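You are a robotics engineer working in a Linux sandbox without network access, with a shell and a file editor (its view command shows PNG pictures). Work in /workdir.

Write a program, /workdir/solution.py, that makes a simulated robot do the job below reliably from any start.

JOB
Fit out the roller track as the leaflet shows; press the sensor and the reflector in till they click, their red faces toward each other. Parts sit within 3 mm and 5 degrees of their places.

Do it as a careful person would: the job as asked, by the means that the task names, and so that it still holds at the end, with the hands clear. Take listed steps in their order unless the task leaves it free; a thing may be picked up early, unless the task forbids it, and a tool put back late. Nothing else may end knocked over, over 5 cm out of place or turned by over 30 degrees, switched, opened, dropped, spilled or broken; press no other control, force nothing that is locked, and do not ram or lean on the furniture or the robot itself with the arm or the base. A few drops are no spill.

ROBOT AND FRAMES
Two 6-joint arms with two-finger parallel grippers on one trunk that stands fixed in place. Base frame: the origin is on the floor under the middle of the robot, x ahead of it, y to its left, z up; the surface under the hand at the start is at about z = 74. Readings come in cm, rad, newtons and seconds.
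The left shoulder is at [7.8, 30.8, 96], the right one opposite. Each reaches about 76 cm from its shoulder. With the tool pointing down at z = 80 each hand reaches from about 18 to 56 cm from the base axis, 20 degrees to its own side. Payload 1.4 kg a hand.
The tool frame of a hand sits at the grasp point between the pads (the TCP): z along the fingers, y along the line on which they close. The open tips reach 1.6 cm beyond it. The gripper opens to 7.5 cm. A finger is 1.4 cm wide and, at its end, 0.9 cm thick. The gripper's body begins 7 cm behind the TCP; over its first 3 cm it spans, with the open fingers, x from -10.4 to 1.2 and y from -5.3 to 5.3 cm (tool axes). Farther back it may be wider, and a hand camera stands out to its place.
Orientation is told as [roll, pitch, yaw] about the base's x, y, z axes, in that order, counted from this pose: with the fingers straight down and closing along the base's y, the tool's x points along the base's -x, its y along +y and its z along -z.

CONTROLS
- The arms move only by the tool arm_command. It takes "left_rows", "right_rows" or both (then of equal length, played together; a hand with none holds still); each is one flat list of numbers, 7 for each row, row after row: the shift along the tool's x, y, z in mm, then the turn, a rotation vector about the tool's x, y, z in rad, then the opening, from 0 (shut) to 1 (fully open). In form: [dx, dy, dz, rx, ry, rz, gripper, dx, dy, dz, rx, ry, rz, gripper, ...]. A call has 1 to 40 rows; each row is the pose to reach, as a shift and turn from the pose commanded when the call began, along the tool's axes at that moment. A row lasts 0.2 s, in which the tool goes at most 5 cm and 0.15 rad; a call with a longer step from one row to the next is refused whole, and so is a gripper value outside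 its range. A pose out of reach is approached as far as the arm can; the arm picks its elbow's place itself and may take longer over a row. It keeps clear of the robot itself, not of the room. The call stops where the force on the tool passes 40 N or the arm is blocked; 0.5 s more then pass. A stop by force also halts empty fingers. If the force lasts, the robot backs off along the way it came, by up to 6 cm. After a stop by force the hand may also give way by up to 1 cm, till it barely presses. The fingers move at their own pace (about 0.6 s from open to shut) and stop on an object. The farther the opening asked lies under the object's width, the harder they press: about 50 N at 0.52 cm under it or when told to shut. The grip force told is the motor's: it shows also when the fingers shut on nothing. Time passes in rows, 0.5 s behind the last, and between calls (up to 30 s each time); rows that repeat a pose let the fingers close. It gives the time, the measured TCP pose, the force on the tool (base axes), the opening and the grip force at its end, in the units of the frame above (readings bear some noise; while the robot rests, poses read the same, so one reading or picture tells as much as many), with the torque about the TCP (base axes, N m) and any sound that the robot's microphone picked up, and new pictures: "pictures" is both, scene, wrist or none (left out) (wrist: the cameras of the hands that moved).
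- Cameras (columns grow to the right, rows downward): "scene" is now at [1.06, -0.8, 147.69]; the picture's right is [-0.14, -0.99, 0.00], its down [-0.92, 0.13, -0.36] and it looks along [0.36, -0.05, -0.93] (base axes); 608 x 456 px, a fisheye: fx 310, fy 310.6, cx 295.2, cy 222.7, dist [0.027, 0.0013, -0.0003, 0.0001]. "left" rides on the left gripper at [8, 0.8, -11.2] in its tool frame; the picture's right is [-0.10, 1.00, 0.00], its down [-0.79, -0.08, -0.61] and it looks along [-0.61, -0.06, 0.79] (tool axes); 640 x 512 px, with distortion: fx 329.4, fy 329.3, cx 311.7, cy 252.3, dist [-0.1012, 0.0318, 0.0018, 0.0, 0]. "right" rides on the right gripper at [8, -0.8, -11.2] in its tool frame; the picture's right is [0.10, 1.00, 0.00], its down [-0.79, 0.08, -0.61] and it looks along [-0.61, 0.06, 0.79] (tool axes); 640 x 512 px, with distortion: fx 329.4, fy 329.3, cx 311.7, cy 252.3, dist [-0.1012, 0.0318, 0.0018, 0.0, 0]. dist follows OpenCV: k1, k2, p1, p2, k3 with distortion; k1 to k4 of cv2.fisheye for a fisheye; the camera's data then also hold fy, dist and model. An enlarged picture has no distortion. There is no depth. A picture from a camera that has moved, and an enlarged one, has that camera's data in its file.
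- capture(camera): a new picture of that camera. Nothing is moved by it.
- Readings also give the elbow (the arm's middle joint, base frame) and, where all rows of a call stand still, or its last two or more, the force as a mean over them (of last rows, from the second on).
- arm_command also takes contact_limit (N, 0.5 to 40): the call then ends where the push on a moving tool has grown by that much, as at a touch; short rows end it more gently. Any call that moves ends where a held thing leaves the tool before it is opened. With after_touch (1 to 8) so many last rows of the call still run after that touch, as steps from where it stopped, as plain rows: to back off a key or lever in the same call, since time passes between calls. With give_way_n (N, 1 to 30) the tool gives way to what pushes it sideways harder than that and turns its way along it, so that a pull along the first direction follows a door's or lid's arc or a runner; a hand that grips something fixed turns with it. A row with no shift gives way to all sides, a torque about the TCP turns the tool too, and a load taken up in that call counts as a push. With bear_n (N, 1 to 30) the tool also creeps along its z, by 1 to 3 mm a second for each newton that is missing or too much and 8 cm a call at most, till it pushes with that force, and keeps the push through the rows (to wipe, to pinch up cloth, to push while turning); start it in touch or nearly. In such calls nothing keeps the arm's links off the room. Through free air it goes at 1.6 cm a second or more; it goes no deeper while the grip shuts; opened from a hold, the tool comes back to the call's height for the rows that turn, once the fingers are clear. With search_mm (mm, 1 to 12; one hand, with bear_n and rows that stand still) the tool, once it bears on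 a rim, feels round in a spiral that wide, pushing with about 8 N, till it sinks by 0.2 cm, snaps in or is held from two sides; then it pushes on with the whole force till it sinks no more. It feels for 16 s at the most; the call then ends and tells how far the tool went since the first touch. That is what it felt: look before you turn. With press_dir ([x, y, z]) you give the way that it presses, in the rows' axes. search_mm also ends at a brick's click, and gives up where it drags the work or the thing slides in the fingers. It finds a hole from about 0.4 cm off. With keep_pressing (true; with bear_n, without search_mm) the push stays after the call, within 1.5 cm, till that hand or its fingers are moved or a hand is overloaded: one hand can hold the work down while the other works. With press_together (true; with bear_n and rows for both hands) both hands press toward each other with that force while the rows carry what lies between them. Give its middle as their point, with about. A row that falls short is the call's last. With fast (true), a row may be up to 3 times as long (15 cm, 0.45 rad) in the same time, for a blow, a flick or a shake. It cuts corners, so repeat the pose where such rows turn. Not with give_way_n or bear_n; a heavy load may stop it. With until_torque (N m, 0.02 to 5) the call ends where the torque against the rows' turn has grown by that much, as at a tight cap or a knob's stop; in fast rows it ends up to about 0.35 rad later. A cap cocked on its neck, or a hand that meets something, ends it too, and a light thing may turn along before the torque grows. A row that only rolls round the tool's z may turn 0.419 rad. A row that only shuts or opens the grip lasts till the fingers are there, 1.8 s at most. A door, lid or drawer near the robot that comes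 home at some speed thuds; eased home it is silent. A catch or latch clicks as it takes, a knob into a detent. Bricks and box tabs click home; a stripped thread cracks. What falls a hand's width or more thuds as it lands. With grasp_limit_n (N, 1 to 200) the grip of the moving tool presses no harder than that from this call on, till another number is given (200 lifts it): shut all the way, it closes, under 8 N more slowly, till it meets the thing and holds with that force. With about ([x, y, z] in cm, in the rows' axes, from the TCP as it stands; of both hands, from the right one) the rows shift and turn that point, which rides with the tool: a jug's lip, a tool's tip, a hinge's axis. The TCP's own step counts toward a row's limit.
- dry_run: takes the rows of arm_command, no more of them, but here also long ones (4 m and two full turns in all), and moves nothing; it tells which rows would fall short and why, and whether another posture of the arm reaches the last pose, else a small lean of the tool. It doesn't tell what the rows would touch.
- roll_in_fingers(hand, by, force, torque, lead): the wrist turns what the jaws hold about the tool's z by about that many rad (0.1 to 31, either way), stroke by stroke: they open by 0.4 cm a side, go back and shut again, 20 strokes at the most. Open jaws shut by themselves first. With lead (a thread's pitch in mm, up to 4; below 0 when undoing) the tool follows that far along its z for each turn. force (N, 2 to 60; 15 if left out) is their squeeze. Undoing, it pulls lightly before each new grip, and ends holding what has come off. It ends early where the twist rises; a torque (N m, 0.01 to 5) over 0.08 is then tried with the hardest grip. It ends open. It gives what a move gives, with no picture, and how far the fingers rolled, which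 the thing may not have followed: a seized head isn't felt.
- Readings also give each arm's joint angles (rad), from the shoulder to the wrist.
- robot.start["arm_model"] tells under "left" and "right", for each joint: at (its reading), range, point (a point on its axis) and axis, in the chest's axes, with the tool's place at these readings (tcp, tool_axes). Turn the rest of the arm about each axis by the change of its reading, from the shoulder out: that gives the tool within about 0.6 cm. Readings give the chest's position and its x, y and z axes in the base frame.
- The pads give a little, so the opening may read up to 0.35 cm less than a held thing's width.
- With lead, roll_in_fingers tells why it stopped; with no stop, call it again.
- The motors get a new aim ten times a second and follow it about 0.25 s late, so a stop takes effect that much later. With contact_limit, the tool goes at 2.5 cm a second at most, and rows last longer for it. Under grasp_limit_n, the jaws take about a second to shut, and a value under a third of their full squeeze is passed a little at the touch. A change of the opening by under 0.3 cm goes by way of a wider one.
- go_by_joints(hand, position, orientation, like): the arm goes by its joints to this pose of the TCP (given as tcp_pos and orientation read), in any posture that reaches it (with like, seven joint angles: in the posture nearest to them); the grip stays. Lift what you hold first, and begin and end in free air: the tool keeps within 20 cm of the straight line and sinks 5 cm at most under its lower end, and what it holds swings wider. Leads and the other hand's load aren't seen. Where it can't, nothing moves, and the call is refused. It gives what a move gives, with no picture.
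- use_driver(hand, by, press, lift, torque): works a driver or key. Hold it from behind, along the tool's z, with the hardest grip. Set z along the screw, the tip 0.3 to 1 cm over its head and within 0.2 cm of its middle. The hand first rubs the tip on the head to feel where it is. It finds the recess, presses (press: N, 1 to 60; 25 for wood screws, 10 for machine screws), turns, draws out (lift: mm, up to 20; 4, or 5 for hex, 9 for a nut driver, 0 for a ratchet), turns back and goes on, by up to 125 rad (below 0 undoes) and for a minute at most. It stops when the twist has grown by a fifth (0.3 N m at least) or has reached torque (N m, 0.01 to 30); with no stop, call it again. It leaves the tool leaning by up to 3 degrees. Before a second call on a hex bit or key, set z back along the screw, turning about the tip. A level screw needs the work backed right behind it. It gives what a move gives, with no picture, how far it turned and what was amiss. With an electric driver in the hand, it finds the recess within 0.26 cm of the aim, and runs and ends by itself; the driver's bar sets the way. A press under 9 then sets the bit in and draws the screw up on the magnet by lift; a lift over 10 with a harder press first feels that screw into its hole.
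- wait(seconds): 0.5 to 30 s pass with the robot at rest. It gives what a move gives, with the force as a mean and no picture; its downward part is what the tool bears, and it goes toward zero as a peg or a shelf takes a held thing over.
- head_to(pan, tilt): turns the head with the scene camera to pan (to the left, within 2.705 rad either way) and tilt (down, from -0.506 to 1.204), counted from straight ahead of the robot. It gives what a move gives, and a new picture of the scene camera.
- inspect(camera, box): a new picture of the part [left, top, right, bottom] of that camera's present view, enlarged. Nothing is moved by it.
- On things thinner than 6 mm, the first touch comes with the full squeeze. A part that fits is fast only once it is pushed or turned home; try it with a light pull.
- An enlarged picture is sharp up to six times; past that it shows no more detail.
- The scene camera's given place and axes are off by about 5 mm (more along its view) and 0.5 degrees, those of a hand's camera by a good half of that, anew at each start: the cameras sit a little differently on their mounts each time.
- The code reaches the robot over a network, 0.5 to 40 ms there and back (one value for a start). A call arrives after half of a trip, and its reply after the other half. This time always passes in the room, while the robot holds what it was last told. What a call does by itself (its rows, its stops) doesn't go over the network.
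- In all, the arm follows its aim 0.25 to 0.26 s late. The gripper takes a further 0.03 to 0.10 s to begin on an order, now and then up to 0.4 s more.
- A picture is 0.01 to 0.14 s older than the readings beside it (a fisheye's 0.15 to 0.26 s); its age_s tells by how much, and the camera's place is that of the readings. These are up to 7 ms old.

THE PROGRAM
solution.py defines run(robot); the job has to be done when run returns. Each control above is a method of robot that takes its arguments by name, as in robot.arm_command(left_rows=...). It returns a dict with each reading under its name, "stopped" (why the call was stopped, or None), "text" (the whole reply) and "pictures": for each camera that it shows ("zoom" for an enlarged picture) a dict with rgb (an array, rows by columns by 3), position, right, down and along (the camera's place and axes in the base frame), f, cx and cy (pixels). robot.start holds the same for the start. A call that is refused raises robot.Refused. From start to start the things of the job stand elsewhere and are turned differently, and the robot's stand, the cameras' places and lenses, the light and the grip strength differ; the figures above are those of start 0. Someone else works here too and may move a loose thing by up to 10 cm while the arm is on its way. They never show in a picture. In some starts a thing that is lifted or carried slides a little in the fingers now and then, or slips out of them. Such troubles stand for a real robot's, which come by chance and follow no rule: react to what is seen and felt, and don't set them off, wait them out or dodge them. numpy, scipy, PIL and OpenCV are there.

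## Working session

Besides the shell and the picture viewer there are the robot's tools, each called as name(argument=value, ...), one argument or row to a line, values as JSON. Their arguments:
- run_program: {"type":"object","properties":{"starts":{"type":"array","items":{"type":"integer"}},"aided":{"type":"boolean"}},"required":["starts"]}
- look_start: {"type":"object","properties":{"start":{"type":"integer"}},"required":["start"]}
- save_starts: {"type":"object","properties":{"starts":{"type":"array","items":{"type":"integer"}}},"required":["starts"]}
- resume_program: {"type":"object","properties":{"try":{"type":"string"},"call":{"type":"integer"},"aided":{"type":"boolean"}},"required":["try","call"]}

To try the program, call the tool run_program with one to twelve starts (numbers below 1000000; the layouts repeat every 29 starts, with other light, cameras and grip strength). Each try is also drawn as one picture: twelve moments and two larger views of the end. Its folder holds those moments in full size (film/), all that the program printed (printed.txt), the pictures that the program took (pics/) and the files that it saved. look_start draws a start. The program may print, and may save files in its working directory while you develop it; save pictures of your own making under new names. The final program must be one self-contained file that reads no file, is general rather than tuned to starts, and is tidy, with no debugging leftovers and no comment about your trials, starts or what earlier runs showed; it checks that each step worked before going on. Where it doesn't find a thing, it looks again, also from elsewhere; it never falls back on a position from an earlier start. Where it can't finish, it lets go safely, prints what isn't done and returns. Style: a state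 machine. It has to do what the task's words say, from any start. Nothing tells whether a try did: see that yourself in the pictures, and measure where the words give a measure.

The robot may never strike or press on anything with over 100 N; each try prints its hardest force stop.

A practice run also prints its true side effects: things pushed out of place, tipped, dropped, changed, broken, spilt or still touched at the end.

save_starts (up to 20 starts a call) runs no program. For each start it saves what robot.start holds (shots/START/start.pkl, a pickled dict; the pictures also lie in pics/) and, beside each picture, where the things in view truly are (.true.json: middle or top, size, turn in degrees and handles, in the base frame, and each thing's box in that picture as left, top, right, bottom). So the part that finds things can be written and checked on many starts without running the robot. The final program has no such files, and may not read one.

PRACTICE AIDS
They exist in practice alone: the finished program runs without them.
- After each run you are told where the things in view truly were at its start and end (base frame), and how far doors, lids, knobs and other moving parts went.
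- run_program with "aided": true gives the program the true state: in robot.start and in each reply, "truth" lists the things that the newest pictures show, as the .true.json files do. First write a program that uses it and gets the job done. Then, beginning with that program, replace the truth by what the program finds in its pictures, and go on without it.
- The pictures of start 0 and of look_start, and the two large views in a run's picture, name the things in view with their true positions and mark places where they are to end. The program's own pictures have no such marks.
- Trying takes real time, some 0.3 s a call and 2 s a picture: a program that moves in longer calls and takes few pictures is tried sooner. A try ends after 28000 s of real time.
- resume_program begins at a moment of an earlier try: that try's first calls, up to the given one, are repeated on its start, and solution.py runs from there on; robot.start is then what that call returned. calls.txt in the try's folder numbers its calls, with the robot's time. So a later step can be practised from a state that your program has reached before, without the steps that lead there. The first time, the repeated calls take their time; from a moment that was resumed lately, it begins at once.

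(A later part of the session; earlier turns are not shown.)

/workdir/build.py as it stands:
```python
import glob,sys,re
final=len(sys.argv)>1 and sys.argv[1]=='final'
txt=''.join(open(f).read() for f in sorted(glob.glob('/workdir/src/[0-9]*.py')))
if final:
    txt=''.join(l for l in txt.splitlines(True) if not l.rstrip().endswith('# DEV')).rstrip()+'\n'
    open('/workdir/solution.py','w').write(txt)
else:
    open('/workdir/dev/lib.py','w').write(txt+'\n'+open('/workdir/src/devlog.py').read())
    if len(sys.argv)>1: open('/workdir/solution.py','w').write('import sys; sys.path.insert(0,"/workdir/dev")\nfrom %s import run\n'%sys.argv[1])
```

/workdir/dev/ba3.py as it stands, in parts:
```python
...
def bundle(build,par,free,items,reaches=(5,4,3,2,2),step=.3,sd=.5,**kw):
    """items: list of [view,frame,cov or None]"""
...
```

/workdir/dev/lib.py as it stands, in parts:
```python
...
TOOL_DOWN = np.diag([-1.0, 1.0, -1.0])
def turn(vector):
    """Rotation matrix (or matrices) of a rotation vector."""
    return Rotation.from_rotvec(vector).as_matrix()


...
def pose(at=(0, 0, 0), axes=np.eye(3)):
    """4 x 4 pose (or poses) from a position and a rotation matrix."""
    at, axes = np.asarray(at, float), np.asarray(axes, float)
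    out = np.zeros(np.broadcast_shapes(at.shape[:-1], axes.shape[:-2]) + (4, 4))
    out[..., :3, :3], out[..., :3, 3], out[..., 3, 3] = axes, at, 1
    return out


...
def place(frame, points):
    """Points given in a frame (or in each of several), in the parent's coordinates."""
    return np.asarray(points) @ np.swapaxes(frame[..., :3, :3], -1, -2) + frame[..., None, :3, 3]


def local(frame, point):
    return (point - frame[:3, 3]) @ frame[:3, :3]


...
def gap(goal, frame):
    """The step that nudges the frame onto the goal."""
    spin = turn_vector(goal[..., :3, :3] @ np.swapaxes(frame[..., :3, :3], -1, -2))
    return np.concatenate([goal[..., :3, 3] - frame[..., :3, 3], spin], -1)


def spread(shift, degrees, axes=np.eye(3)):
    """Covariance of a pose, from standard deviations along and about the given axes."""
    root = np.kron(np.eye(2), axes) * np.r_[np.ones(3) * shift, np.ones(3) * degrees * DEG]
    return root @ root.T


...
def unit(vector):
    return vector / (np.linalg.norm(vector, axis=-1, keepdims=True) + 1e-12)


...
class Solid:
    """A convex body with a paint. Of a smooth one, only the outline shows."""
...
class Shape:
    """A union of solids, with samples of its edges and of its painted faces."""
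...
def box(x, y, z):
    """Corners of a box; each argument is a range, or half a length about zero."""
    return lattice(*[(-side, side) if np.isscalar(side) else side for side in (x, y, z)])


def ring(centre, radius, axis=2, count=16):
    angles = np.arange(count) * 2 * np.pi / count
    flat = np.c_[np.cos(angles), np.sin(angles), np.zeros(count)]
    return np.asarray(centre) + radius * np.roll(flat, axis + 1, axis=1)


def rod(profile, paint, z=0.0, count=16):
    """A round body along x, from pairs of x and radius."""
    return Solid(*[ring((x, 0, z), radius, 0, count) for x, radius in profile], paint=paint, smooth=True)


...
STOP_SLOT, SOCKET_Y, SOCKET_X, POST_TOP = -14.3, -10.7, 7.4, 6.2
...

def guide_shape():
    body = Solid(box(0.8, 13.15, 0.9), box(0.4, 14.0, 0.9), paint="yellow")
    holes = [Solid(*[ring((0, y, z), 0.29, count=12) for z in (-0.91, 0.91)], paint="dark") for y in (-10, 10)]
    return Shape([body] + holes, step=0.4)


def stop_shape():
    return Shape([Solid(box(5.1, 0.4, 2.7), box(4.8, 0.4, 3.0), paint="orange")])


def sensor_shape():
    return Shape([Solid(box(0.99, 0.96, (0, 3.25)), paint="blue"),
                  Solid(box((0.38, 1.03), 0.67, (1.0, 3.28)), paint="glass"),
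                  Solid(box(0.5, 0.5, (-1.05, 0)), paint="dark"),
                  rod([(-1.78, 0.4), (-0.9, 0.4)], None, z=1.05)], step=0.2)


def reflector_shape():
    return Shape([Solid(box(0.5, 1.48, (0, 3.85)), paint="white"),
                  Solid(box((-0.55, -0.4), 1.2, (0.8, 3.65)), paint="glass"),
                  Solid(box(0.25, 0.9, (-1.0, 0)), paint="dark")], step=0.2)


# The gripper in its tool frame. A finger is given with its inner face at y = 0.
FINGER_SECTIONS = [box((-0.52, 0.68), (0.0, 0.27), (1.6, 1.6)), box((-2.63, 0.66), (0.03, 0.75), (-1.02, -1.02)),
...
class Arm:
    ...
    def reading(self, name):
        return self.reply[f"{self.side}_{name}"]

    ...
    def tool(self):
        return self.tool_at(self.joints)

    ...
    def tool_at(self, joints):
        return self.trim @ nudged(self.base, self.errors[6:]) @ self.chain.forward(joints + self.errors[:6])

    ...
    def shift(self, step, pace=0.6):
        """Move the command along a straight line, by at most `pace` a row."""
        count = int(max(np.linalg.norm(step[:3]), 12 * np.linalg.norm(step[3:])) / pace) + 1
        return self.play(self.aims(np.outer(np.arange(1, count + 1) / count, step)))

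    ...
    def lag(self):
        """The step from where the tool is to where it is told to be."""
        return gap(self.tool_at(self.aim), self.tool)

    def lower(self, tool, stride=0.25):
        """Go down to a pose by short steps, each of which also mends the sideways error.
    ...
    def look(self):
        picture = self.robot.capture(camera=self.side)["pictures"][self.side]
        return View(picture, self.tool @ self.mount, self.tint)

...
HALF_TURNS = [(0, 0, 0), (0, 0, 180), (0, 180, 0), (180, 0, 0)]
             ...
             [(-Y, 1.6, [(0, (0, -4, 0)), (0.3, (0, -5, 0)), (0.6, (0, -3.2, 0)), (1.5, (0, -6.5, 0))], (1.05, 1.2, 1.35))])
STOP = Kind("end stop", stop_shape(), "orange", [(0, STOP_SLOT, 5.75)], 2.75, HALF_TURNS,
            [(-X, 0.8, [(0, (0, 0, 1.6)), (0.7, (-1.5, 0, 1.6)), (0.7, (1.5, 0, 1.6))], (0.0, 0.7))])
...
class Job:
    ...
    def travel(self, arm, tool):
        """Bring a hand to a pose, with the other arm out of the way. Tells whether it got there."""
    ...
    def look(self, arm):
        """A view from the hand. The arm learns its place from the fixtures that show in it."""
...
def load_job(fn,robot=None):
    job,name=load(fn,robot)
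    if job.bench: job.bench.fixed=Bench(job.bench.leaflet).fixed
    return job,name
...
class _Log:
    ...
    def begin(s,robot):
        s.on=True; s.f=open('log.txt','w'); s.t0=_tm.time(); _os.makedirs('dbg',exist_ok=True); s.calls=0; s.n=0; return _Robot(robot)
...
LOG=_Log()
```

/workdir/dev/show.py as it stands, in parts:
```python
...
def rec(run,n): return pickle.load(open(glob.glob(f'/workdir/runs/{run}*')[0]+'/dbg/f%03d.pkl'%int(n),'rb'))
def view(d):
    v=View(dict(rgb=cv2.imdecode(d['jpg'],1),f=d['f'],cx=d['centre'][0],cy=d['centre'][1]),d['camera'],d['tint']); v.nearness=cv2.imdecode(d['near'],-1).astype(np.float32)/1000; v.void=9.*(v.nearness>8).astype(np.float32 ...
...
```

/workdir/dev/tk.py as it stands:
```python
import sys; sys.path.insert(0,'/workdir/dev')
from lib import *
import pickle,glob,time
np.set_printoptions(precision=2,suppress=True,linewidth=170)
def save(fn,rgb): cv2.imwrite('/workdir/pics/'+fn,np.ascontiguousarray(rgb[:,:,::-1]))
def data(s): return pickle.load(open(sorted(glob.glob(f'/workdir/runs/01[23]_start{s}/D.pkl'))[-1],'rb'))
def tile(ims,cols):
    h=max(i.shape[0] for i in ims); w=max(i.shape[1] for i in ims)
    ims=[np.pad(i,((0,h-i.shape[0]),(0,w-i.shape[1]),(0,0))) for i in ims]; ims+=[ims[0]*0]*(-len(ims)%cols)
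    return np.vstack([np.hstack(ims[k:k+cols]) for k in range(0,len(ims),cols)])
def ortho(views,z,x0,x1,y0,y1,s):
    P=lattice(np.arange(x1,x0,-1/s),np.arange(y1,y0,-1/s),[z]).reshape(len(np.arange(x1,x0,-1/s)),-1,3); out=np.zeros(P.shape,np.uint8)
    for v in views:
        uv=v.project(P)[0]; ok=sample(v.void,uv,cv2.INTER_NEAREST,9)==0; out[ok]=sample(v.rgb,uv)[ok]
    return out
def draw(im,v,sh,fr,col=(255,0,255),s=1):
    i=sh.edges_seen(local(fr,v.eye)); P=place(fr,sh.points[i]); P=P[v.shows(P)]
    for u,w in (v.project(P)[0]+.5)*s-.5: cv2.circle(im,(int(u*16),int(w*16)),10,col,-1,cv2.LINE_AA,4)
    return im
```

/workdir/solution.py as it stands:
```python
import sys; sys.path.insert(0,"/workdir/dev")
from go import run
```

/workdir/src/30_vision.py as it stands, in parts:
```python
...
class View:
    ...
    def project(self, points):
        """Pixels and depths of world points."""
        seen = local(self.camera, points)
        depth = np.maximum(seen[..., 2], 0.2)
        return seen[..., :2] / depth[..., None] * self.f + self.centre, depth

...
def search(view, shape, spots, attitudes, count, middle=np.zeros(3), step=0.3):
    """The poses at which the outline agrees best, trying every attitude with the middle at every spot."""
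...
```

```bash
cd /workdir; sed -n '/== choose/,$p' runs/017_start4/log.txt | grep -vE "^  c[0-9]+ . n[0-9]+  at.*\] $|== (grasp|carry|release|insert|choose|align|check)" | sed -E 's/ sd\[.*//' | cut -c1-200
```

```text
  MOVE side guide right from [1.7 -31.3 0.8] to [5.2 1.3 6.4] cost 0.6 tilt 7/7 gap 0.80
== approach call 31 t 84 real 124
  f014 locate e0.64 p1.00 s0.32 at[-0.08 -0.05 -0.15][-0.1 0.1 -0.2]
  f015 part side guide e0.63 p0.91 s0.88 at[1.58 -31.25 0.75][-0.8 0.3 91.2]
  f016 locate e0.63 p1.00 s0.29 at[-0.09 0.00 -0.07][-0.1 -0.1 0.2]
  f017 part side guide e0.64 p0.89 s0.89 at[1.60 -31.25 0.78][-1.5 0.7 91.2]
  # at grip [0.15 0.02 -0.01][0.1 -0.3 -0.2]
  f018 locate e0.75 p1.00 s0.21 at[0.04 0.10 0.19][0.0 0.1 0.2]
  f019 held side guide e0.48 p0.89 s0.51 at[5.14 1.04 9.61][-1.7 -0.7 -0.2]
  # align [0.09 0.22 -1.23][1.7 0.7 0.2]
  f020 locate e0.73 p1.00 s0.20 at[0.15 -0.15 0.04][0.0 0.1 -0.3]
  f021 held side guide e0.48 p0.91 s0.50 at[4.84 1.34 8.17][-1.3 0.3 0.5]
  # align [0.31 -0.07 -0.57][1.3 -0.3 -0.5]
  # at entry [0.03 0.03 0.13][0.0 -0.1 0.0]
  # inserted [0.08 -0.01 -0.02][0.2 -0.1 -0.2]
  f022 locate e0.71 p1.00 s0.18 at[-0.09 0.09 -0.06][-0.0 -0.0 0.2]
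  f023 held side guide e0.47 p0.91 s0.60 at[5.13 0.93 5.96][-5.3 0.1 0.8]
  # seen [0.07 0.37 0.44][5.3 -0.1 -0.8]
  f024 locate e0.68 p1.00 s0.19 at[0.01 0.00 -0.00][0.1 0.1 -0.1]
  f025 held side guide e0.49 p0.89 s0.61 at[5.12 0.80 5.83][-5.5 -0.0 0.8]
  # seated [0.08 0.50 0.57][5.5 0.0 -0.8]
  f026 locate e0.73 p1.00 s0.38 at[0.06 -0.06 0.06][0.0 -0.2 -0.1]
  f027 part side guide e0.61 p0.91 s0.87 at[5.24 1.20 6.51][-0.8 0.2 -0.3]
  # placed [-0.04 0.10 -0.11][0.8 -0.2 0.3]
  MOVE side guide right from [3.3 -26.7 0.8] to [-5.2 1.3 6.4] cost 0.0 tilt 0/0 gap 0.80
== approach call 69 t 150 real 207
  f028 locate e0.70 p1.00 s0.25 at[-0.06 -0.15 -0.01][0.0 0.1 0.0]
  f029 part side guide e0.63 p0.90 s0.91 at[3.16 -26.59 0.77][-1.0 0.7 91.9]
  f030 locate e0.61 p1.00 s0.29 at[-0.07 0.05 -0.09][-0.1 -0.2 0.1]
  f031 part side guide e0.50 p0.90 s0.86 at[3.16 -26.59 0.78][-1.5 0.4 91.8]
  # at grip [-0.03 0.05 -0.07][0.0 -0.1 -0.0]
  f032 locate e0.71 p1.00 s0.13 at[-0.11 -0.00 0.02][0.0 0.3 0.2]
  f033 held side guide e0.48 p0.88 s0.39 at[-5.00 1.22 9.75][-0.7 -0.5 -0.5]
  # align [-0.15 0.07 -1.30][0.7 0.5 0.5]
  f034 locate e0.70 p1.00 s0.12 at[0.07 -0.08 -0.06][-0.1 -0.0 -0.2]
  f035 held side guide e0.47 p0.86 s0.39 at[-5.35 1.37 8.55][0.0 0.2 0.2]
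  # align [0.14 -0.07 -0.85][-0.0 -0.2 -0.2]
  # at entry [-0.04 -0.07 -0.05][0.0 0.0 0.1]
  # inserted [-0.07 -0.05 -1.05][-0.3 0.5 0.0]
  # wiggled [0.02 0.10 0.04][0.2 0.0 0.0]
  f036 locate e0.67 p1.00 s0.11 at[-0.00 -0.08 0.06][0.0 0.0 -0.0]
  f037 held side guide e0.48 p0.90 s0.38 at[-5.21 1.27 6.27][-0.2 0.0 -0.2]
  # seen [0.01 0.03 0.13][0.2 -0.0 0.2]
  f038 locate e0.69 p1.00 s0.11 at[0.02 0.06 -0.05][0.1 -0.0 0.0]
  f039 held side guide e0.46 p0.91 s0.42 at[-5.18 1.28 6.32][-0.9 0.1 -0.1]
  # seated [-0.02 0.02 0.08][0.9 -0.1 0.1]
  f040 locate e0.73 p1.00 s0.13 at[0.01 -0.09 0.03][-0.3 0.0 -0.1]
  f041 part side guide e0.42 p0.90 s0.90 at[-5.20 1.18 6.39][0.2 -0.6 -0.0]
  # placed [0.00 0.12 0.01][-0.2 0.6 0.0]
  MOVE end stop right from [10.1 -38.6 3.5] to [0.0 -14.3 5.8] cost 0.1 tilt 6/7 gap 0.80
== approach call 110 t 223 real 281
  f042 locate e0.68 p1.00 s0.08 at[0.11 -0.22 -0.03][-0.0 -0.2 -0.0]
  f043 part end stop e0.63 p0.94 s1.00 at[9.99 -38.45 3.52][-0.1 0.2 -0.2]
  f044 locate e0.65 p1.00 s0.05 at[0.15 0.08 -0.11][0.1 -0.2 -0.1]
  f045 part end stop e0.64 p0.91 s1.00 at[9.99 -38.45 3.56][0.1 0.4 -0.2]
  # at grip [0.01 -0.02 0.06][-0.2 -0.1 0.0]
  f046 locate e0.68 p1.00 s0.30 at[-0.10 0.14 -0.05][-0.0 -0.0 0.1]
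  f047 held end stop e0.57 p0.89 s0.70 at[0.07 -14.37 10.84][0.6 1.9 0.0]
  # align [-0.11 0.09 -1.45][-0.6 -1.9 -0.0]
  f048 locate e0.66 p1.00 s0.26 at[0.01 0.00 0.05][0.1 -0.0 -0.0]
  f049 held end stop e0.58 p0.89 s0.67 at[-0.09 -14.34 9.38][-0.1 0.3 -0.2]
  # align [0.08 0.03 -0.78][0.1 -0.3 0.2]
  # at entry [0.11 0.01 -0.07][0.1 -0.1 -0.1]
  # inserted [0.00 0.04 -0.04][-0.0 0.1 -0.1]
  f050 locate e0.67 p1.00 s0.23 at[0.05 -0.06 -0.00][0.0 -0.0 -0.1]
  f051 held end stop e0.62 p0.80 s0.69 at[-0.08 -14.28 5.88][0.2 0.1 0.1]
  # seen [0.08 -0.02 -0.13][-0.2 -0.1 -0.1]
  f052 locate e0.66 p1.00 s0.22 at[0.07 -0.04 -0.02][-0.0 0.0 -0.1]
  f053 held end stop e0.61 p0.80 s0.72 at[-0.09 -14.29 5.90][0.4 0.8 -0.1]
  # seated [0.09 -0.01 -0.15][-0.4 -0.8 0.1]
  f054 locate e0.66 p1.00 s0.29 at[-0.03 0.00 0.06][0.1 0.0 0.1]
  f055 part end stop e0.61 p0.93 s0.78 at[-0.19 -14.10 5.70][2.8 0.4 0.3]
  # placed [0.19 -0.20 0.05][-2.8 -0.4 -0.3]
  MOVE sensor right from [21.0 -41.6 2.7] to [-7.4 -10.7 6.2] cost 2.7 tilt 23/22 gap 0.80
== approach call 155 t 296 real 352
  f056 locate e0.47 p1.00 s0.01 at[0.32 -0.12 -0.03][-0.1 -0.3 -0.0]
  f057 part sensor e0.66 p0.85 s1.00 at[20.97 -41.68 1.11][0.3 -0.9 -109.3]
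  f058 locate e0.43 p1.00 s0.02 at[0.01 0.03 -0.12][0.0 -0.0 0.0]
  f059 part sensor e0.62 p0.87 s1.00 at[20.93 -41.62 1.06][0.2 0.1 -109.8]
  # at grip [-0.02 0.01 -0.09][0.0 0.0 -0.1]
  f060 locate e0.74 p1.00 s0.25 at[-0.03 0.05 -0.19][-0.1 0.2 -0.0]
  f061 held sensor e0.61 p0.72 s0.74 at[-7.49 -10.65 9.70][1.5 0.0 -0.4]
  # align [0.09 0.03 -1.53][-1.5 -0.0 0.4]
  f062 locate e0.73 p1.00 s0.24 at[-0.09 0.07 0.02][-0.0 0.0 0.1]
  f063 held sensor e0.57 p0.73 s0.74 at[-7.32 -10.65 8.20][0.4 -0.1 0.2]
  # align [-0.08 -0.03 -0.85][-0.4 0.1 -0.2]
  # at entry [-0.06 -0.05 -0.10][0.1 0.1 -0.2]
  # inserted [-0.06 0.04 -0.81][-0.1 0.1 0.3]
  c183 r n32  at[-7.28 -11.17 9.60] lag[-0.06 -0.18 -0.35] w1.99 F[-0 0 2] heard: snap
  # wiggled [-0.07 -0.12 0.03][-0.5 -0.4 -0.1]
  f064 locate e0.69 p1.00 s0.18 at[0.07 -0.09 -0.04][-0.0 -0.1 -0.1]
  f065 held sensor e0.61 p0.71 s0.78 at[-7.41 -10.72 6.33][-0.6 0.7 0.0]
  # seen [0.01 0.02 -0.13][0.6 -0.7 -0.0]
  # pressed [-0.03 -0.19 0.00][-0.7 -0.4 -0.2]
  # pressed [-0.03 -0.23 0.07][-0.8 -0.4 -0.2]
  # pressed [0.02 -0.29 0.10][-0.8 -0.3 -0.2]
  # pressed [-0.01 -0.27 0.11][-1.0 -0.2 -0.3]
  # pressed [0.12 -0.19 0.46][-0.9 -0.6 -0.2]
  f066 locate e0.64 p1.00 s0.22 at[-0.25 -0.01 -0.56][-0.4 0.4 0.1]
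  f067 held sensor e0.62 p0.73 s0.78 at[-7.40 -10.72 6.31][0.1 0.6 -0.3]
  # seated [-0.00 0.02 -0.11][-0.1 -0.6 0.3]
  f068 locate e0.74 p1.00 s0.26 at[0.24 0.07 0.61][0.5 -0.5 -0.1]
  f069 part sensor e0.68 p0.83 s0.92 at[-7.40 -10.64 6.24][-0.4 0.4 -0.0]
  # placed [-0.00 -0.06 -0.04][0.4 -0.4 0.0]
  MOVE reflector right from [11.3 -12.7 2.9] to [7.4 -10.7 6.2] cost 1.3 tilt 8/7 gap 0.80
== approach call 195 t 376 real 440
  f070 locate e0.75 p1.00 s0.30 at[0.16 -0.15 0.07][-0.1 -0.0 -0.1]
  f071 part reflector e0.80 p0.67 s1.00 at[11.28 -12.73 0.98][0.8 0.1 -8.7]
  f072 locate e0.75 p1.00 s0.17 at[-0.02 0.05 0.03][0.1 0.1 -0.1]
  f073 part reflector e0.81 p0.66 s1.00 at[11.29 -12.74 0.97][0.5 0.0 -8.3]
  # at grip [-0.10 0.04 -0.16][-0.2 0.3 0.0]
  f074 locate e0.74 p1.00 s0.19 at[0.00 0.04 0.05][-0.1 -0.1 0.2]
  f075 held reflector e0.74 p0.58 s0.59 at[7.36 -10.66 9.46][0.6 -0.4 -0.3]
  # align [0.07 -0.00 -1.36][-0.6 0.4 0.3]
  f076 locate e0.75 p1.00 s0.20 at[0.02 -0.04 0.01][-0.0 -0.0 -0.0]
  f077 held reflector e0.79 p0.61 s0.59 at[7.47 -10.59 8.04][0.2 -0.3 0.0]
  # align [-0.05 -0.10 -0.74][-0.2 0.3 -0.0]
  # at entry [0.05 0.00 0.05][0.2 0.0 -0.1]
  # inserted [-0.01 -0.12 -0.08][0.2 -0.1 -0.1]
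  f078 locate e0.73 p1.00 s0.20 at[-0.02 0.04 -0.04][-0.0 -0.0 -0.0]
  f079 held reflector e0.72 p0.59 s0.58 at[7.43 -10.56 6.26][0.1 -0.0 0.3]
  # seen [-0.03 -0.14 -0.06][-0.1 0.0 -0.3]
  c227 r n5  at[7.40 -11.08 10.01] lag[0.05 -0.04 -0.92] w0.96 F[3 -0 4] heard: snap
  # pressed [-0.06 0.02 -0.01][-0.1 -0.1 0.1]
  # pressed [-0.05 -0.01 0.04][-0.1 -0.1 0.1]
  # pressed [-0.03 -0.02 0.05][-0.2 -0.0 0.1]
  # pressed [-0.04 0.02 0.09][-0.3 0.3 0.2]
  # pressed [-0.02 0.01 0.16][-0.5 0.5 0.2]
  f080 locate e0.75 p1.00 s0.20 at[0.04 -0.01 -0.12][0.0 0.1 -0.1]
  f081 held reflector e0.73 p0.61 s0.58 at[7.42 -10.59 6.11][0.6 -0.7 0.5]
  # seated [-0.02 -0.11 0.09][-0.6 0.7 -0.5]
  f082 locate e0.73 p1.00 s0.30 at[-0.05 -0.02 0.10][-0.2 -0.0 0.1]
  f083 part reflector e0.80 p0.78 s1.00 at[7.39 -10.67 6.24][0.4 0.2 0.6]
  # placed [0.01 -0.03 -0.04][-0.4 -0.2 -0.6]
== finish call 237 t 442 real 509
```

```bash
cd /workdir/dev; python show.py 017 17 21 27 45 49 59 63 73 77 -c -s480
```

```text
(no output)
```

View /workdir/pics/show.png

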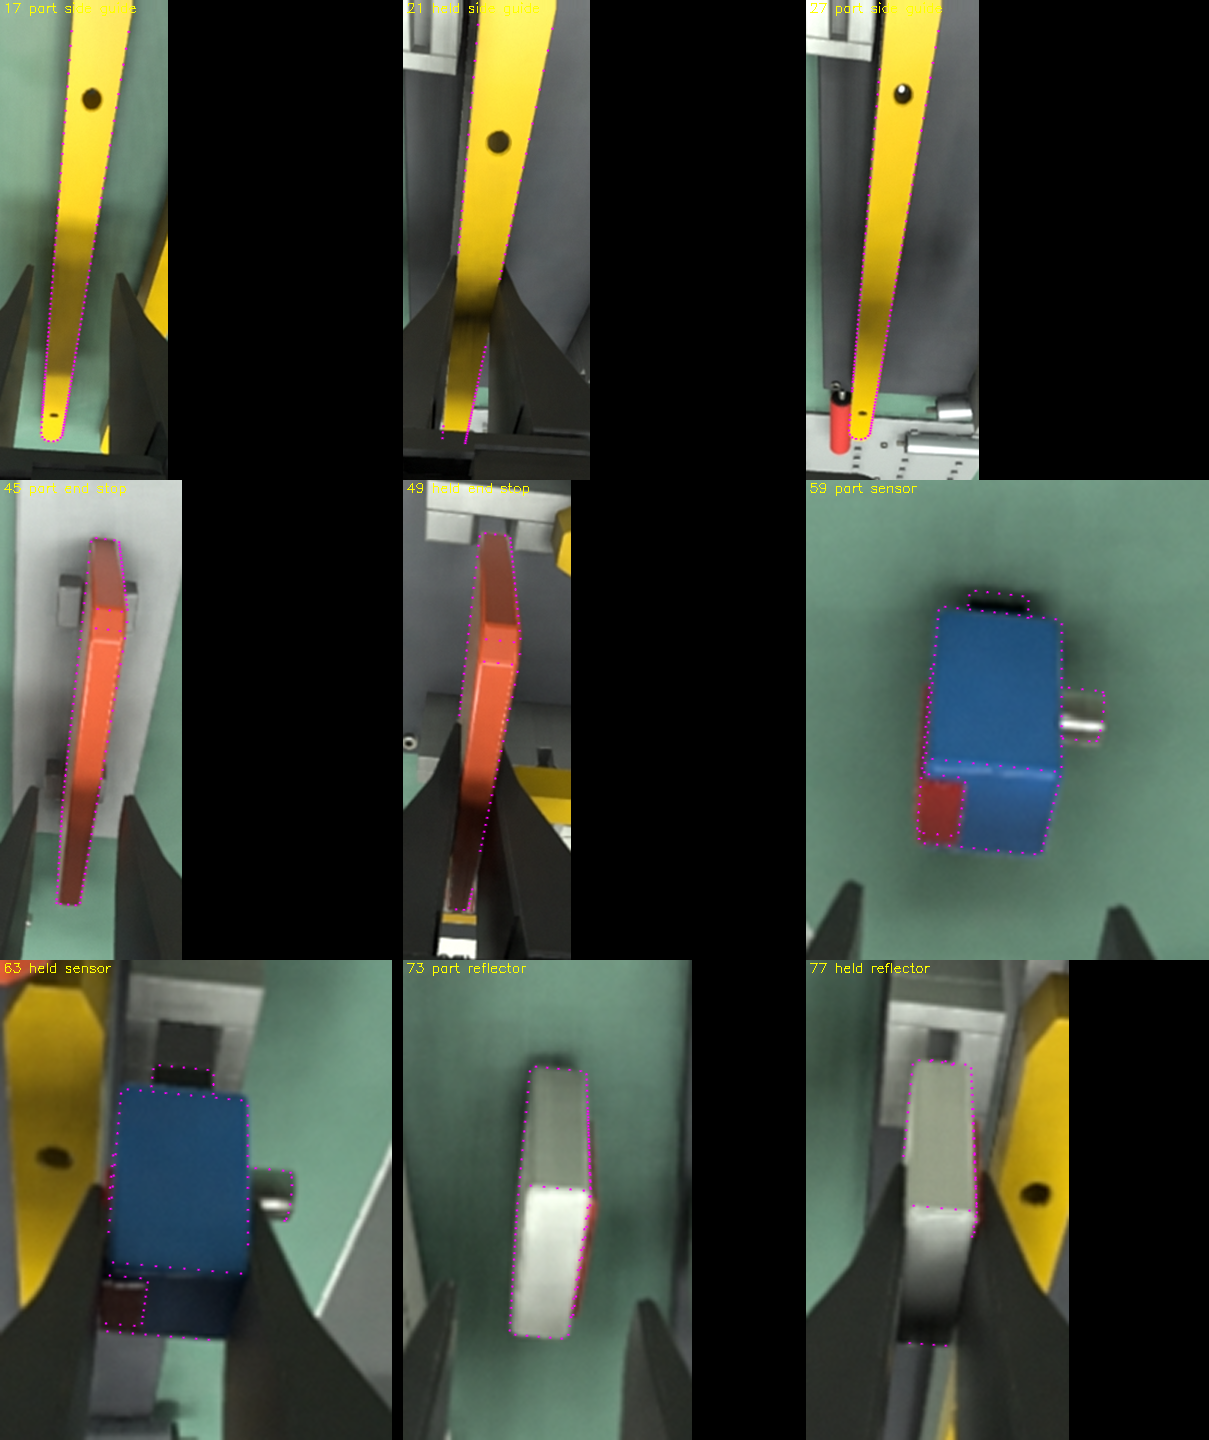

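```bash
cd /workdir/dev; cat > t.py <<'EOF'
from ba3 import *
from show import rec,view
import re
def get(name,runs):
    for run in runs:
        for l in open(glob.glob(f'/workdir/runs/{run}*')[0]+'/log.txt'):
            if re.match(r'  f\d+ (part|held) '+name,l):
                d=rec(run,int(l.split()[0][1:]))
                if float(re.search(r' e(\d\.\d+)',l).group(1))>.3: yield 'part' in l,view(d),d['pose']
def level(P,z): 
    f=unit(P[:3,0]*(1,1,0)); return pose((*P[:2,3],z),np.c_[f,np.cross(Z,f),Z])
def items(name,runs,zs):
    out=[]
    for rest,v,P in get(name,runs):
        z=min(zs,key=lambda z:abs(z-P[2,3]))
        out.append([v,level(P,z),spread([.3,.3,.02],[.2,.2,2])] if rest and abs(z-P[2,3])<.25 else [v,P,spread(.3,2)])
    return out
ims=[]
def show(its,sh,idx,c=None,S=3):
    for k in idx:
        v,fr=its[k][:2]; im=cv2.resize(v.rgb,None,fx=S,fy=S,interpolation=cv2.INTER_CUBIC); im=(255*(im/255.)**.7).astype(np.uint8); draw(im,v,sh,fr,s=S)
        p=v.project(place(fr,np.array(c,float)))[0]; x,y=(p[p[:,1].argmin()]*S).astype(int); ims.append(im[max(0,y-230):y+230,max(0,x-150):x+150])
G=items('side guide',['017'],[.9,6.4])
def gb(p): return [np.vstack([box(p['w'],p['l1'],(.9-p['h'],.9)),box(p['w2'],p['l'],(.9-p['h'],.9))])]+[np.vstack([ring((0,s*p['hy'],z),p['hr'],count=16) for z in(.5,.925)]) for s in(-1,1)]
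par,sh=bundle(gb,dict(w=.8,l1=13.15,w2=.4,l=14,h=1.8,hy=10,hr=.29),['w','l1','w2','l','hy','hr'],G,smooth=(1,2)); show(G,sh,[1,3],[(0,10,.9),(0,-10,.9)])
S=items('end stop',['017'],[3.6,5.75])
def sb(p): return [np.vstack([box(p['w'],p['t'],(-3+p['bz'],3-p['cz'])),box(p['w']-p['cx'],p['t'],(p['top'],p['top'])),box(p['w']-p['bx'],p['t'],(-3,-3))])]
par,sh=bundle(sb,dict(w=5.1,t=.4,cz=.6,cx=.6,bz=.05,bx=.05,top=3),['w','t','cz','cx','bz','bx','top'],S); show(S,sh,[1,3],[(5,0,0),(-5,0,0)],2)
N=items('sensor',['017'],[1.05,6.2])
def nb(p): return [box(p['a'],p['b'],(0,p['h'])),box((p['g0'],p['a']+.0),p['gy'],(p['h']-.3,p['h']+p['gt'])),box((p['a']-.2,p['a']+p['ft']),p['fy'],(p['f0'],p['f1'])),box(p['tw'],p['tw'],(-p['tl'],0)),np.vstack([ring((x,0,p['cz']),p['cr'],0) for x in(-p['cl'],-.9)])]
par,sh=bundle(nb,dict(a=.99,b=.96,h=3.25,g0=.38,gy=.67,gt=.05,ft=.1,fy=.67,f0=1.2,f1=2.9,tw=.5,tl=1.05,cz=1.05,cr=.4,cl=1.78),'a b h g0 gy gt ft f0 f1 tw tl cz cr cl'.split(),N,step=.15,smooth=(4,)); show(N,sh,[0,1,3,6],[(0,0,1.5)])
R=items('reflector',['017','014'],[1.0,1.8,6.2])
def rb(p): return [box(p['a'],p['b'],(0,p['h'])),box((-p['a']-p['ft'],-.3),p['fy'],(p['f0'],p['f1'])),box(p['tx'],p['ty'],(-1,0))]
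par,sh=bundle(rb,dict(a=.5,b=1.48,h=3.85,ft=.1,fy=1.2,f0=.8,f1=3.65,tx=.25,ty=.9),'a b h ft fy f0 f1'.split(),R,step=.15); show(R,sh,[1,3],[(0,0,2)])
save('show.png',tile(ims,5))
EOF
python t.py
```

```text
med 0.166 w=0.806(0.002) l1=13.256(0.107) w2=0.260(0.107) l=13.855(0.082) hy=9.949(0.027) hr=0.288(0.010)
med 0.261 w=5.096(0.058) t=0.387(0.008) cz=0.562(0.128) cx=0.532(0.030) bz=0.060(0.188) bx=0.055(0.491) top=3.113(0.115)
med 0.272 a=0.984(0.004) b=0.957(0.011) h=3.286(0.016) g0=0.409(0.010) gy=0.712(0.013) gt=0.128(0.011) ft=0.012(0.009) f0=1.200(0.500) f1=2.988(0.495) tw=0.472(0.012) tl=0.917(0.024) cz=1.132(0.018) cr=0.381(0.009) cl=1.808(0.012)
med 0.157 a=0.496(0.003) b=1.505(0.009) h=3.803(0.028) ft=0.003(0.005) fy=1.491(0.015) f0=0.800(0.500) f1=3.807(0.032)
```

View /workdir/pics/show.png

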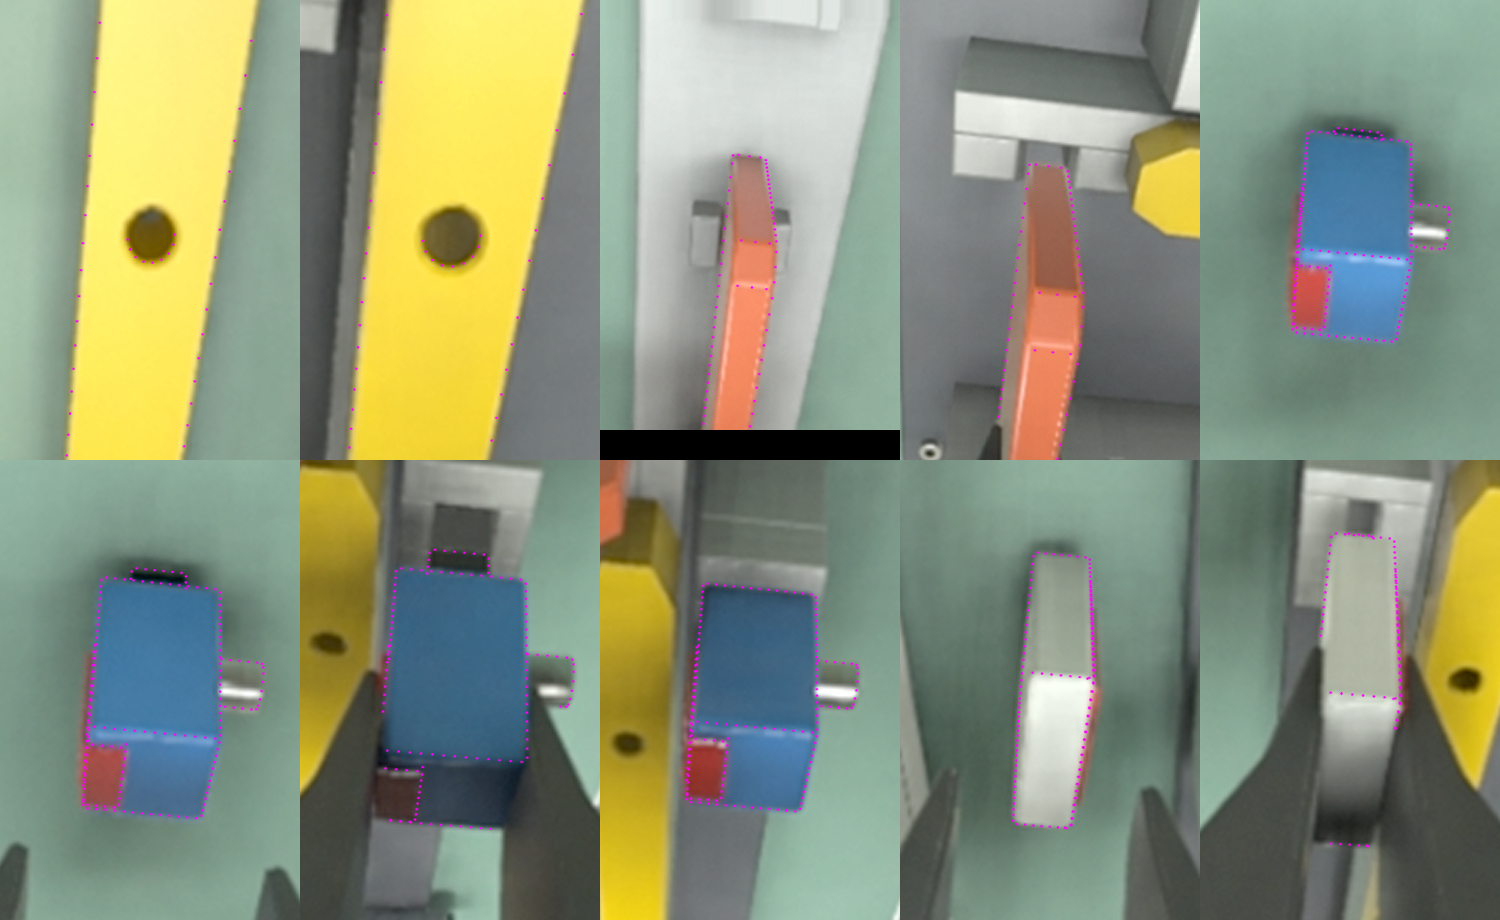

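```bash
cd /workdir; python - <<'EOF'
p='/workdir/src/20_shapes.py'; s=open(p).read()
a=s.index('def guide_shape'); b=s.index('# The gripper in its tool frame')
s=s[:a]+'''def guide_shape():
    body = Solid(box(0.805, 13.25, 0.9), box(0.36, 13.95, 0.9), paint="yellow")
    holes = [Solid(*[ring((0, y, z), 0.29) for z in (-0.925, 0.925)], paint="dark", smooth=True) for y in (-10, 10)]
    return Shape([body] + holes, step=0.3)


def stop_shape():
    return Shape([Solid(box(5.1, 0.39, (-3.0, 2.47)), box(4.56, 0.39, (3.05, 3.05)), paint="orange")])


def sensor_shape():
    return Shape([Solid(box(0.985, 0.96, (0, 3.29)), paint="blue"),
                  Solid(box((0.41, 1.05), 0.7, (1.0, 3.41)), paint="glass"),
                  Solid(box(0.48, 0.48, (-1.0, 0)), paint="dark"),
                  rod([(-1.8, 0.38), (-0.9, 0.38)], None, z=1.13)], step=0.2)


def reflector_shape():
    return Shape([Solid(box(0.5, 1.5, (0, 3.82)), paint="white"),
                  Solid(box((-0.57, -0.4), 1.22, (0.8, 3.62)), paint="glass", smooth=True),
                  Solid(box(0.25, 0.9, (-1.0, 0)), paint="dark")], step=0.2)


'''+s[b:]
open(p,'w').write(s)
p='/workdir/src/50_bench.py'; s=open(p).read()
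s=s.replace("[(0, STOP_SLOT, 5.75)], 2.75, HALF_TURNS,","[(0, STOP_SLOT, 5.75)], 2.75, HALF_TURNS[:2],")
open(p,'w').write(s)
EOF
cat > dev/exp3.py <<'EOF'
import lib,glob,traceback
from lib import *
def run(robot):
    robot=LOG.begin(robot); job,_=lib.load_job(glob.glob('/workdir/runs/017*/dbg/s0031_choose.pkl')[0],robot); a=job.arms[1]
    def trace(name,axes,edge,side,x0,width):
        # side: direction (along X) in which the tool is pushed toward the edge
        a.opening=width; job.travel(a,pose((edge-side*x0,0,9),axes)); job.look(a)
        a.lower(pose((edge-side*x0,0,6.7),axes),.5)
        for k in range(9):
            z=6.7-.5*k; want=pose((a.tool[0,3]+side*.45,0,z),axes); step=gap(want,a.tool_at(a.aim)); a.shift(step,.12)
            if k==0:
                for _ in range(3): a.shift(gap(pose((a.tool[0,3]+side*.45,0,z),axes),a.tool_at(a.aim)),.12)
            if k%2==0: job.look(a)
            e=local(a.tool,np.array([edge,0,5.5])); print(name,np.round(e,2),'lag',np.round(a.lag()[:3],2),a.reading('contact_force'),a.reading('width'))
        a.shift(np.r_[-side*.8,0,0,0,0,0]); a.shift(np.r_[0,0,7,0,0,0.])
    try:
        trace('back',TOOL_DOWN,-5.99,1,1.5,2.5)
        trace('side',turn(Z*np.pi/2)@TOOL_DOWN,-5.99,1,2.6,2.5)
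        trace('front',TOOL_DOWN,5.99,-1,1.5,2.5)
        a.opening=3; job.travel(a,pose((0,0,8),TOOL_DOWN)); a.lower(pose((0,0,3.5),TOOL_DOWN),.7); job.look(a); a.lower(pose((0,0,1),TOOL_DOWN),.3); job.look(a); print('tip',a.tool[2,3]-.8,a.lag()[:3]); a.shift(np.r_[0,0,7,0,0,0.])
    except Exception: print(traceback.format_exc()[-800:])
EOF
python build.py exp3
```

```text
(no output)
```

resume_program(
  try="017_start4",
  call=31,
)

```text
start 4: the program ran to its end; ended at 258 s after 94 calls; force stops 0; side effects: none; picture: runs/018_start4/film.png
truly, at the start (base frame, cm): steel roller middle [35.5, 24.8, 75.7], turned -90.0 degrees; steel roller middle [39.3, 43.2, 75.1], turned 92.0 degrees; brake roller middle [63.0, 33.3, 75.1], turned -155.0 degrees; steel roller middle [33.7, 16.4, 75.9], turned -77.0 degrees; steel roller middle [57.5, 42.5, 75.1], turned -99.0 degrees; brake roller middle [46.6, 21.5, 75.6], turned 0.0 degrees; steel roller middle [33.4, 47.3, 75.1], turned -88.0 degrees; side guide middle [42.9, -27.9, 74.9], turned 2.0 degrees; side guide middle [41.4, -32.5, 74.9], turned 1.0 degrees; end stop middle [49.7, -39.8, 77.6], turned -90.0 degrees; light sensor middle [60.8, -42.6, 76.1], turned 161.0 degrees; reflector middle [50.9, -14.0, 76.4], turned -99.0 degrees; blanking block middle [23.5, -65.0, 75.7], turned -90.0 degrees; solenoid valve middle [33.5, -69.0, 76.3], turned -90.0 degrees; solenoid valve middle [23.5, -73.0, 76.3], turned -90.0 degrees; leaflet middle [63.6, -2.5, 87.3], turned -90.0 degrees
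truly, at the end (base frame, cm): steel roller middle [35.5, 24.8, 75.7], turned -90.0 degrees; steel roller middle [39.3, 43.2, 75.1], turned 92.0 degrees; brake roller middle [63.0, 33.3, 75.1], turned -155.0 degrees; steel roller middle [33.7, 16.4, 75.9], turned -77.0 degrees; steel roller middle [57.5, 42.5, 75.1], turned -99.0 degrees; brake roller middle [46.6, 21.5, 75.6], turned 0.0 degrees; steel roller middle [33.4, 47.3, 75.1], turned -88.0 degrees; side guide middle [42.9, -27.9, 74.9], turned 2.0 degrees; side guide middle [41.4, -32.5, 74.9], turned 1.0 degrees; light sensor middle [60.8, -42.6, 76.1], turned 161.0 degrees; reflector middle [50.9, -14.0, 76.4], turned -99.0 degrees; leaflet middle [63.6, -2.5, 87.3], turned -90.0 degrees; pallet box middle [35.5, 55.6, 75.8], turned -90.0 degrees; pallet box middle [35.5, 60.8, 75.8], turned -90.0 degrees; pallet box middle [35.5, 66.0, 75.8], turned -90.0 degrees; pallet box middle [35.5, 71.2, 75.8], turned -90.0 degrees
back [-0.62 -0.1   1.29] lag [ 0.48 -0.07 -0.09] [-7.4, -6.1, -0.1] 2.52
back [-0.59 -0.13  1.24] lag [ 0.42 -0.13 -0.54] [-1.6, 0.7, 1.4] 2.52
back [-0.62 -0.17  0.66] lag [ 0.44 -0.2  -0.51] [2.0, 2.0, 1.1] 2.52
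back [-0.66 -0.14  0.54] lag [ 0.49 -0.13 -0.85] [-0.5, 0.0, 6.1] 2.52
back [-0.64 -0.14  0.58] lag [ 0.45 -0.13 -1.33] [-0.7, 0.8, 6.4] 2.52
back [-0.64 -0.15  0.56] lag [ 0.45 -0.15 -1.86] [-0.6, -0.1, 8.7] 2.52
back [-0.64 -0.14  0.58] lag [ 0.43 -0.15 -2.32] [-2.6, -1.5, 10.9] 2.5
back [-0.64 -0.14  0.56] lag [ 0.45 -0.14 -2.86] [-2.9, -1.3, 12.2] 2.5
back [-0.64 -0.14  0.57] lag [ 0.45 -0.15 -3.34] [-2.6, -1.3, 14.2] 2.5
side [ 0.25 -2.13  1.33] lag [ 0.45 -0.1  -0.17] [-3.6, -1.3, 0.7] 2.49
side [ 0.27 -2.1   1.2 ] lag [ 0.42 -0.26 -0.51] [-1.8, 0.6, 1.5] 2.49
side [ 0.2  -2.13  0.88] lag [ 0.44 -0.21 -0.65] [-1.6, 0.6, 2.4] 2.49
side [ 0.2  -2.13  0.6 ] lag [ 0.45 -0.18 -0.92] [-1.1, 1.1, 4.0] 2.44
side [ 0.2  -2.13  0.56] lag [ 0.45 -0.19 -1.4 ] [-1.5, 1.0, 6.3] 2.44
side [ 0.2  -2.13  0.53] lag [ 0.45 -0.18 -1.85] [-2.1, 1.0, 7.8] 2.44
side [ 0.2  -2.13  0.55] lag [ 0.45 -0.2  -2.31] [-2.5, 0.4, 10.4] 2.43
side [ 0.21 -2.14  0.52] lag [ 0.46 -0.19 -2.85] [-3.0, -1.5, 12.8] 2.43
side [ 0.2  -2.12  0.55] lag [ 0.48 -0.2  -3.33] [-1.8, -0.9, 14.9] 2.46
front [0.53 0.33 1.77] lag [-0.45  0.08 -0.64] [3.3, 0.4, 1.7] 2.45
front [0.53 0.3  1.74] lag [-0.44  0.31 -1.04] [-2.1, -3.1, 2.1] 2.5
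front [0.53 0.33 1.76] lag [-0.46  0.3  -1.53] [2.9, 0.3, 3.6] 2.5
front [0.53 0.31 1.74] lag [-0.45  0.32 -2.05] [2.4, 0.2, 5.7] 2.5
front [0.53 0.32 1.77] lag [-0.44  0.32 -2.53] [3.2, 0.1, 8.2] 2.5
front [0.55 0.3  1.71] lag [-0.47  0.32 -3.02] [-5.0, -5.0, 8.0] 2.5
front [0.53 0.32 1.77] lag [-0.45  0.32 -3.52] [3.3, -0.7, 10.7] 2.5
front [0.52 0.31 1.73] lag [-0.44  0.33 -4.04] [-0.7, -2.4, 11.4] 2.5
front [0.53 0.32 1.77] lag [-0.44  0.3  -4.52] [-2.2, -3.9, 12.8] 2.51
tip 3.449137729752562 [-0.08474418  0.04614712 -1.17732773]
```

```bash
cd /workdir; cat > dev/exp3.py <<'EOF'
import lib,glob,traceback
from lib import *
def run(robot):
    robot=LOG.begin(robot); job,_=lib.load_job(glob.glob('/workdir/runs/017*/dbg/s0031_choose.pkl')[0],robot); a=job.arms[1]
    def trace(name,axes,edge,side,x0,width,z0,col):
        a.opening=width; job.travel(a,pose((edge-side*x0,-1,9),axes)); job.look(a)
        a.lower(pose((edge-side*x0,-1,z0),axes),.7); job.look(a); out=[]
        for k,z in enumerate(np.arange(z0,6.8,.3)):
            for _ in range(12):
                x=a.tool[0,3]; a.shift(gap(pose((x+side*.8,-1,z),axes),a.tool_at(a.aim)),.2)
                if abs(a.tool[0,3]-x)<.2: break
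            if k%4==0: job.look(a)
            e=local(a.tool,np.array([edge,-1,5.5])); out.append('%.2f:%.2f'%(e[2],abs(e[col])-(a.reading('width')/2 if col else 0)))
        print(name,' '.join(out))
        a.shift(np.r_[-side*.8,0,0,0,0,0]); a.shift(np.r_[0,0,4,0,0,0.])
    try:
        trace('back',TOOL_DOWN,-5.99,1,8.5,2.5,1.9,0)
        trace('side',turn(Z*np.pi/2)@TOOL_DOWN,-5.99,1,4.2,2.5,2.7,1)
        trace('front',TOOL_DOWN,5.99,-1,2.0,2.5,2.8,0)
        a.opening=3; job.travel(a,pose((-12,0,8),TOOL_DOWN)); job.look(a); a.lower(pose((-14,0,3.5),TOOL_DOWN),.7); job.look(a); a.lower(pose((-14,0,0),TOOL_DOWN),.3); job.look(a); print('tip',a.tool[:3,3],a.lag()[:3]); a.shift(np.r_[0,0,7,0,0,0.])
    except Exception: print(traceback.format_exc()[-800:])
EOF
python build.py exp3
```

```text
(no output)
```

resume_program(
  try="017_start4",
  call=31,
)

```text
start 4: the program ran to its end; ended at 300 s after 147 calls; force stops 0; side effects: none; picture: runs/019_start4/film.png
truly, at the start (base frame, cm): steel roller middle [35.5, 24.8, 75.7], turned -90.0 degrees; steel roller middle [39.3, 43.2, 75.1], turned 92.0 degrees; brake roller middle [63.0, 33.3, 75.1], turned -155.0 degrees; steel roller middle [33.7, 16.4, 75.9], turned -77.0 degrees; steel roller middle [57.5, 42.5, 75.1], turned -99.0 degrees; brake roller middle [46.6, 21.5, 75.6], turned 0.0 degrees; steel roller middle [33.4, 47.3, 75.1], turned -88.0 degrees; side guide middle [42.9, -27.9, 74.9], turned 2.0 degrees; side guide middle [41.4, -32.5, 74.9], turned 1.0 degrees; end stop middle [49.7, -39.8, 77.6], turned -90.0 degrees; light sensor middle [60.8, -42.6, 76.1], turned 161.0 degrees; reflector middle [50.9, -14.0, 76.4], turned -99.0 degrees; blanking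 block middle [23.5, -65.0, 75.7], turned -90.0 degrees; solenoid valve middle [33.5, -69.0, 76.3], turned -90.0 degrees; solenoid valve middle [23.5, -73.0, 76.3], turned -90.0 degrees; leaflet middle [63.6, -2.5, 87.3], turned -90.0 degrees
truly, at the end (base frame, cm): steel roller middle [35.5, 24.8, 75.7], turned -90.0 degrees; steel roller middle [39.3, 43.2, 75.1], turned 92.0 degrees; brake roller middle [63.0, 33.3, 75.1], turned -155.0 degrees; steel roller middle [33.7, 16.4, 75.9], turned -77.0 degrees; steel roller middle [57.5, 42.5, 75.1], turned -99.0 degrees; brake roller middle [46.6, 21.5, 75.6], turned 0.0 degrees; steel roller middle [33.4, 47.3, 75.1], turned -88.0 degrees; side guide middle [42.9, -27.9, 74.9], turned 2.0 degrees; side guide middle [41.4, -32.5, 74.9], turned 1.0 degrees; leaflet middle [63.6, -2.5, 87.3], turned -90.0 degrees; pallet box middle [35.5, 55.6, 75.8], turned -90.0 degrees; pallet box middle [35.5, 60.8, 75.8], turned -90.0 degrees; pallet box middle [35.5, 66.0, 75.8], turned -90.0 degrees; pallet box middle [35.5, 71.2, 75.8], turned -90.0 degrees
back -3.55:7.87 -3.47:7.86 -3.39:7.83 -2.61:5.03 -2.58:5.04 -2.54:5.02 -2.32:5.02 -2.08:5.03 -1.77:5.05 -1.49:5.06 -1.09:4.95 -0.29:3.18 -0.16:3.14 -0.08:3.15 0.06:3.14 0.40:3.14 1.41:0.63
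side -2.62:1.80 -2.60:1.81 -2.56:1.82 -2.47:1.81 -2.24:1.81 -1.86:1.80 -1.59:1.79 -1.26:1.81 -0.40:0.99 -0.37:0.99 -0.30:1.01 -0.05:1.00 0.17:0.99 0.46:0.98
front -2.96:0.90 -2.82:0.87 -2.68:0.88 -2.21:0.91 -2.11:0.92 -1.78:0.94 -1.49:0.93 -1.04:0.95 -0.94:0.92 -0.74:0.91 -0.48:0.91 -0.20:0.93 0.09:0.91 0.95:0.93
tip [-14.02205134   0.08740653   1.70694622] [ 0.06387058 -0.16725543 -0.92075672]
```

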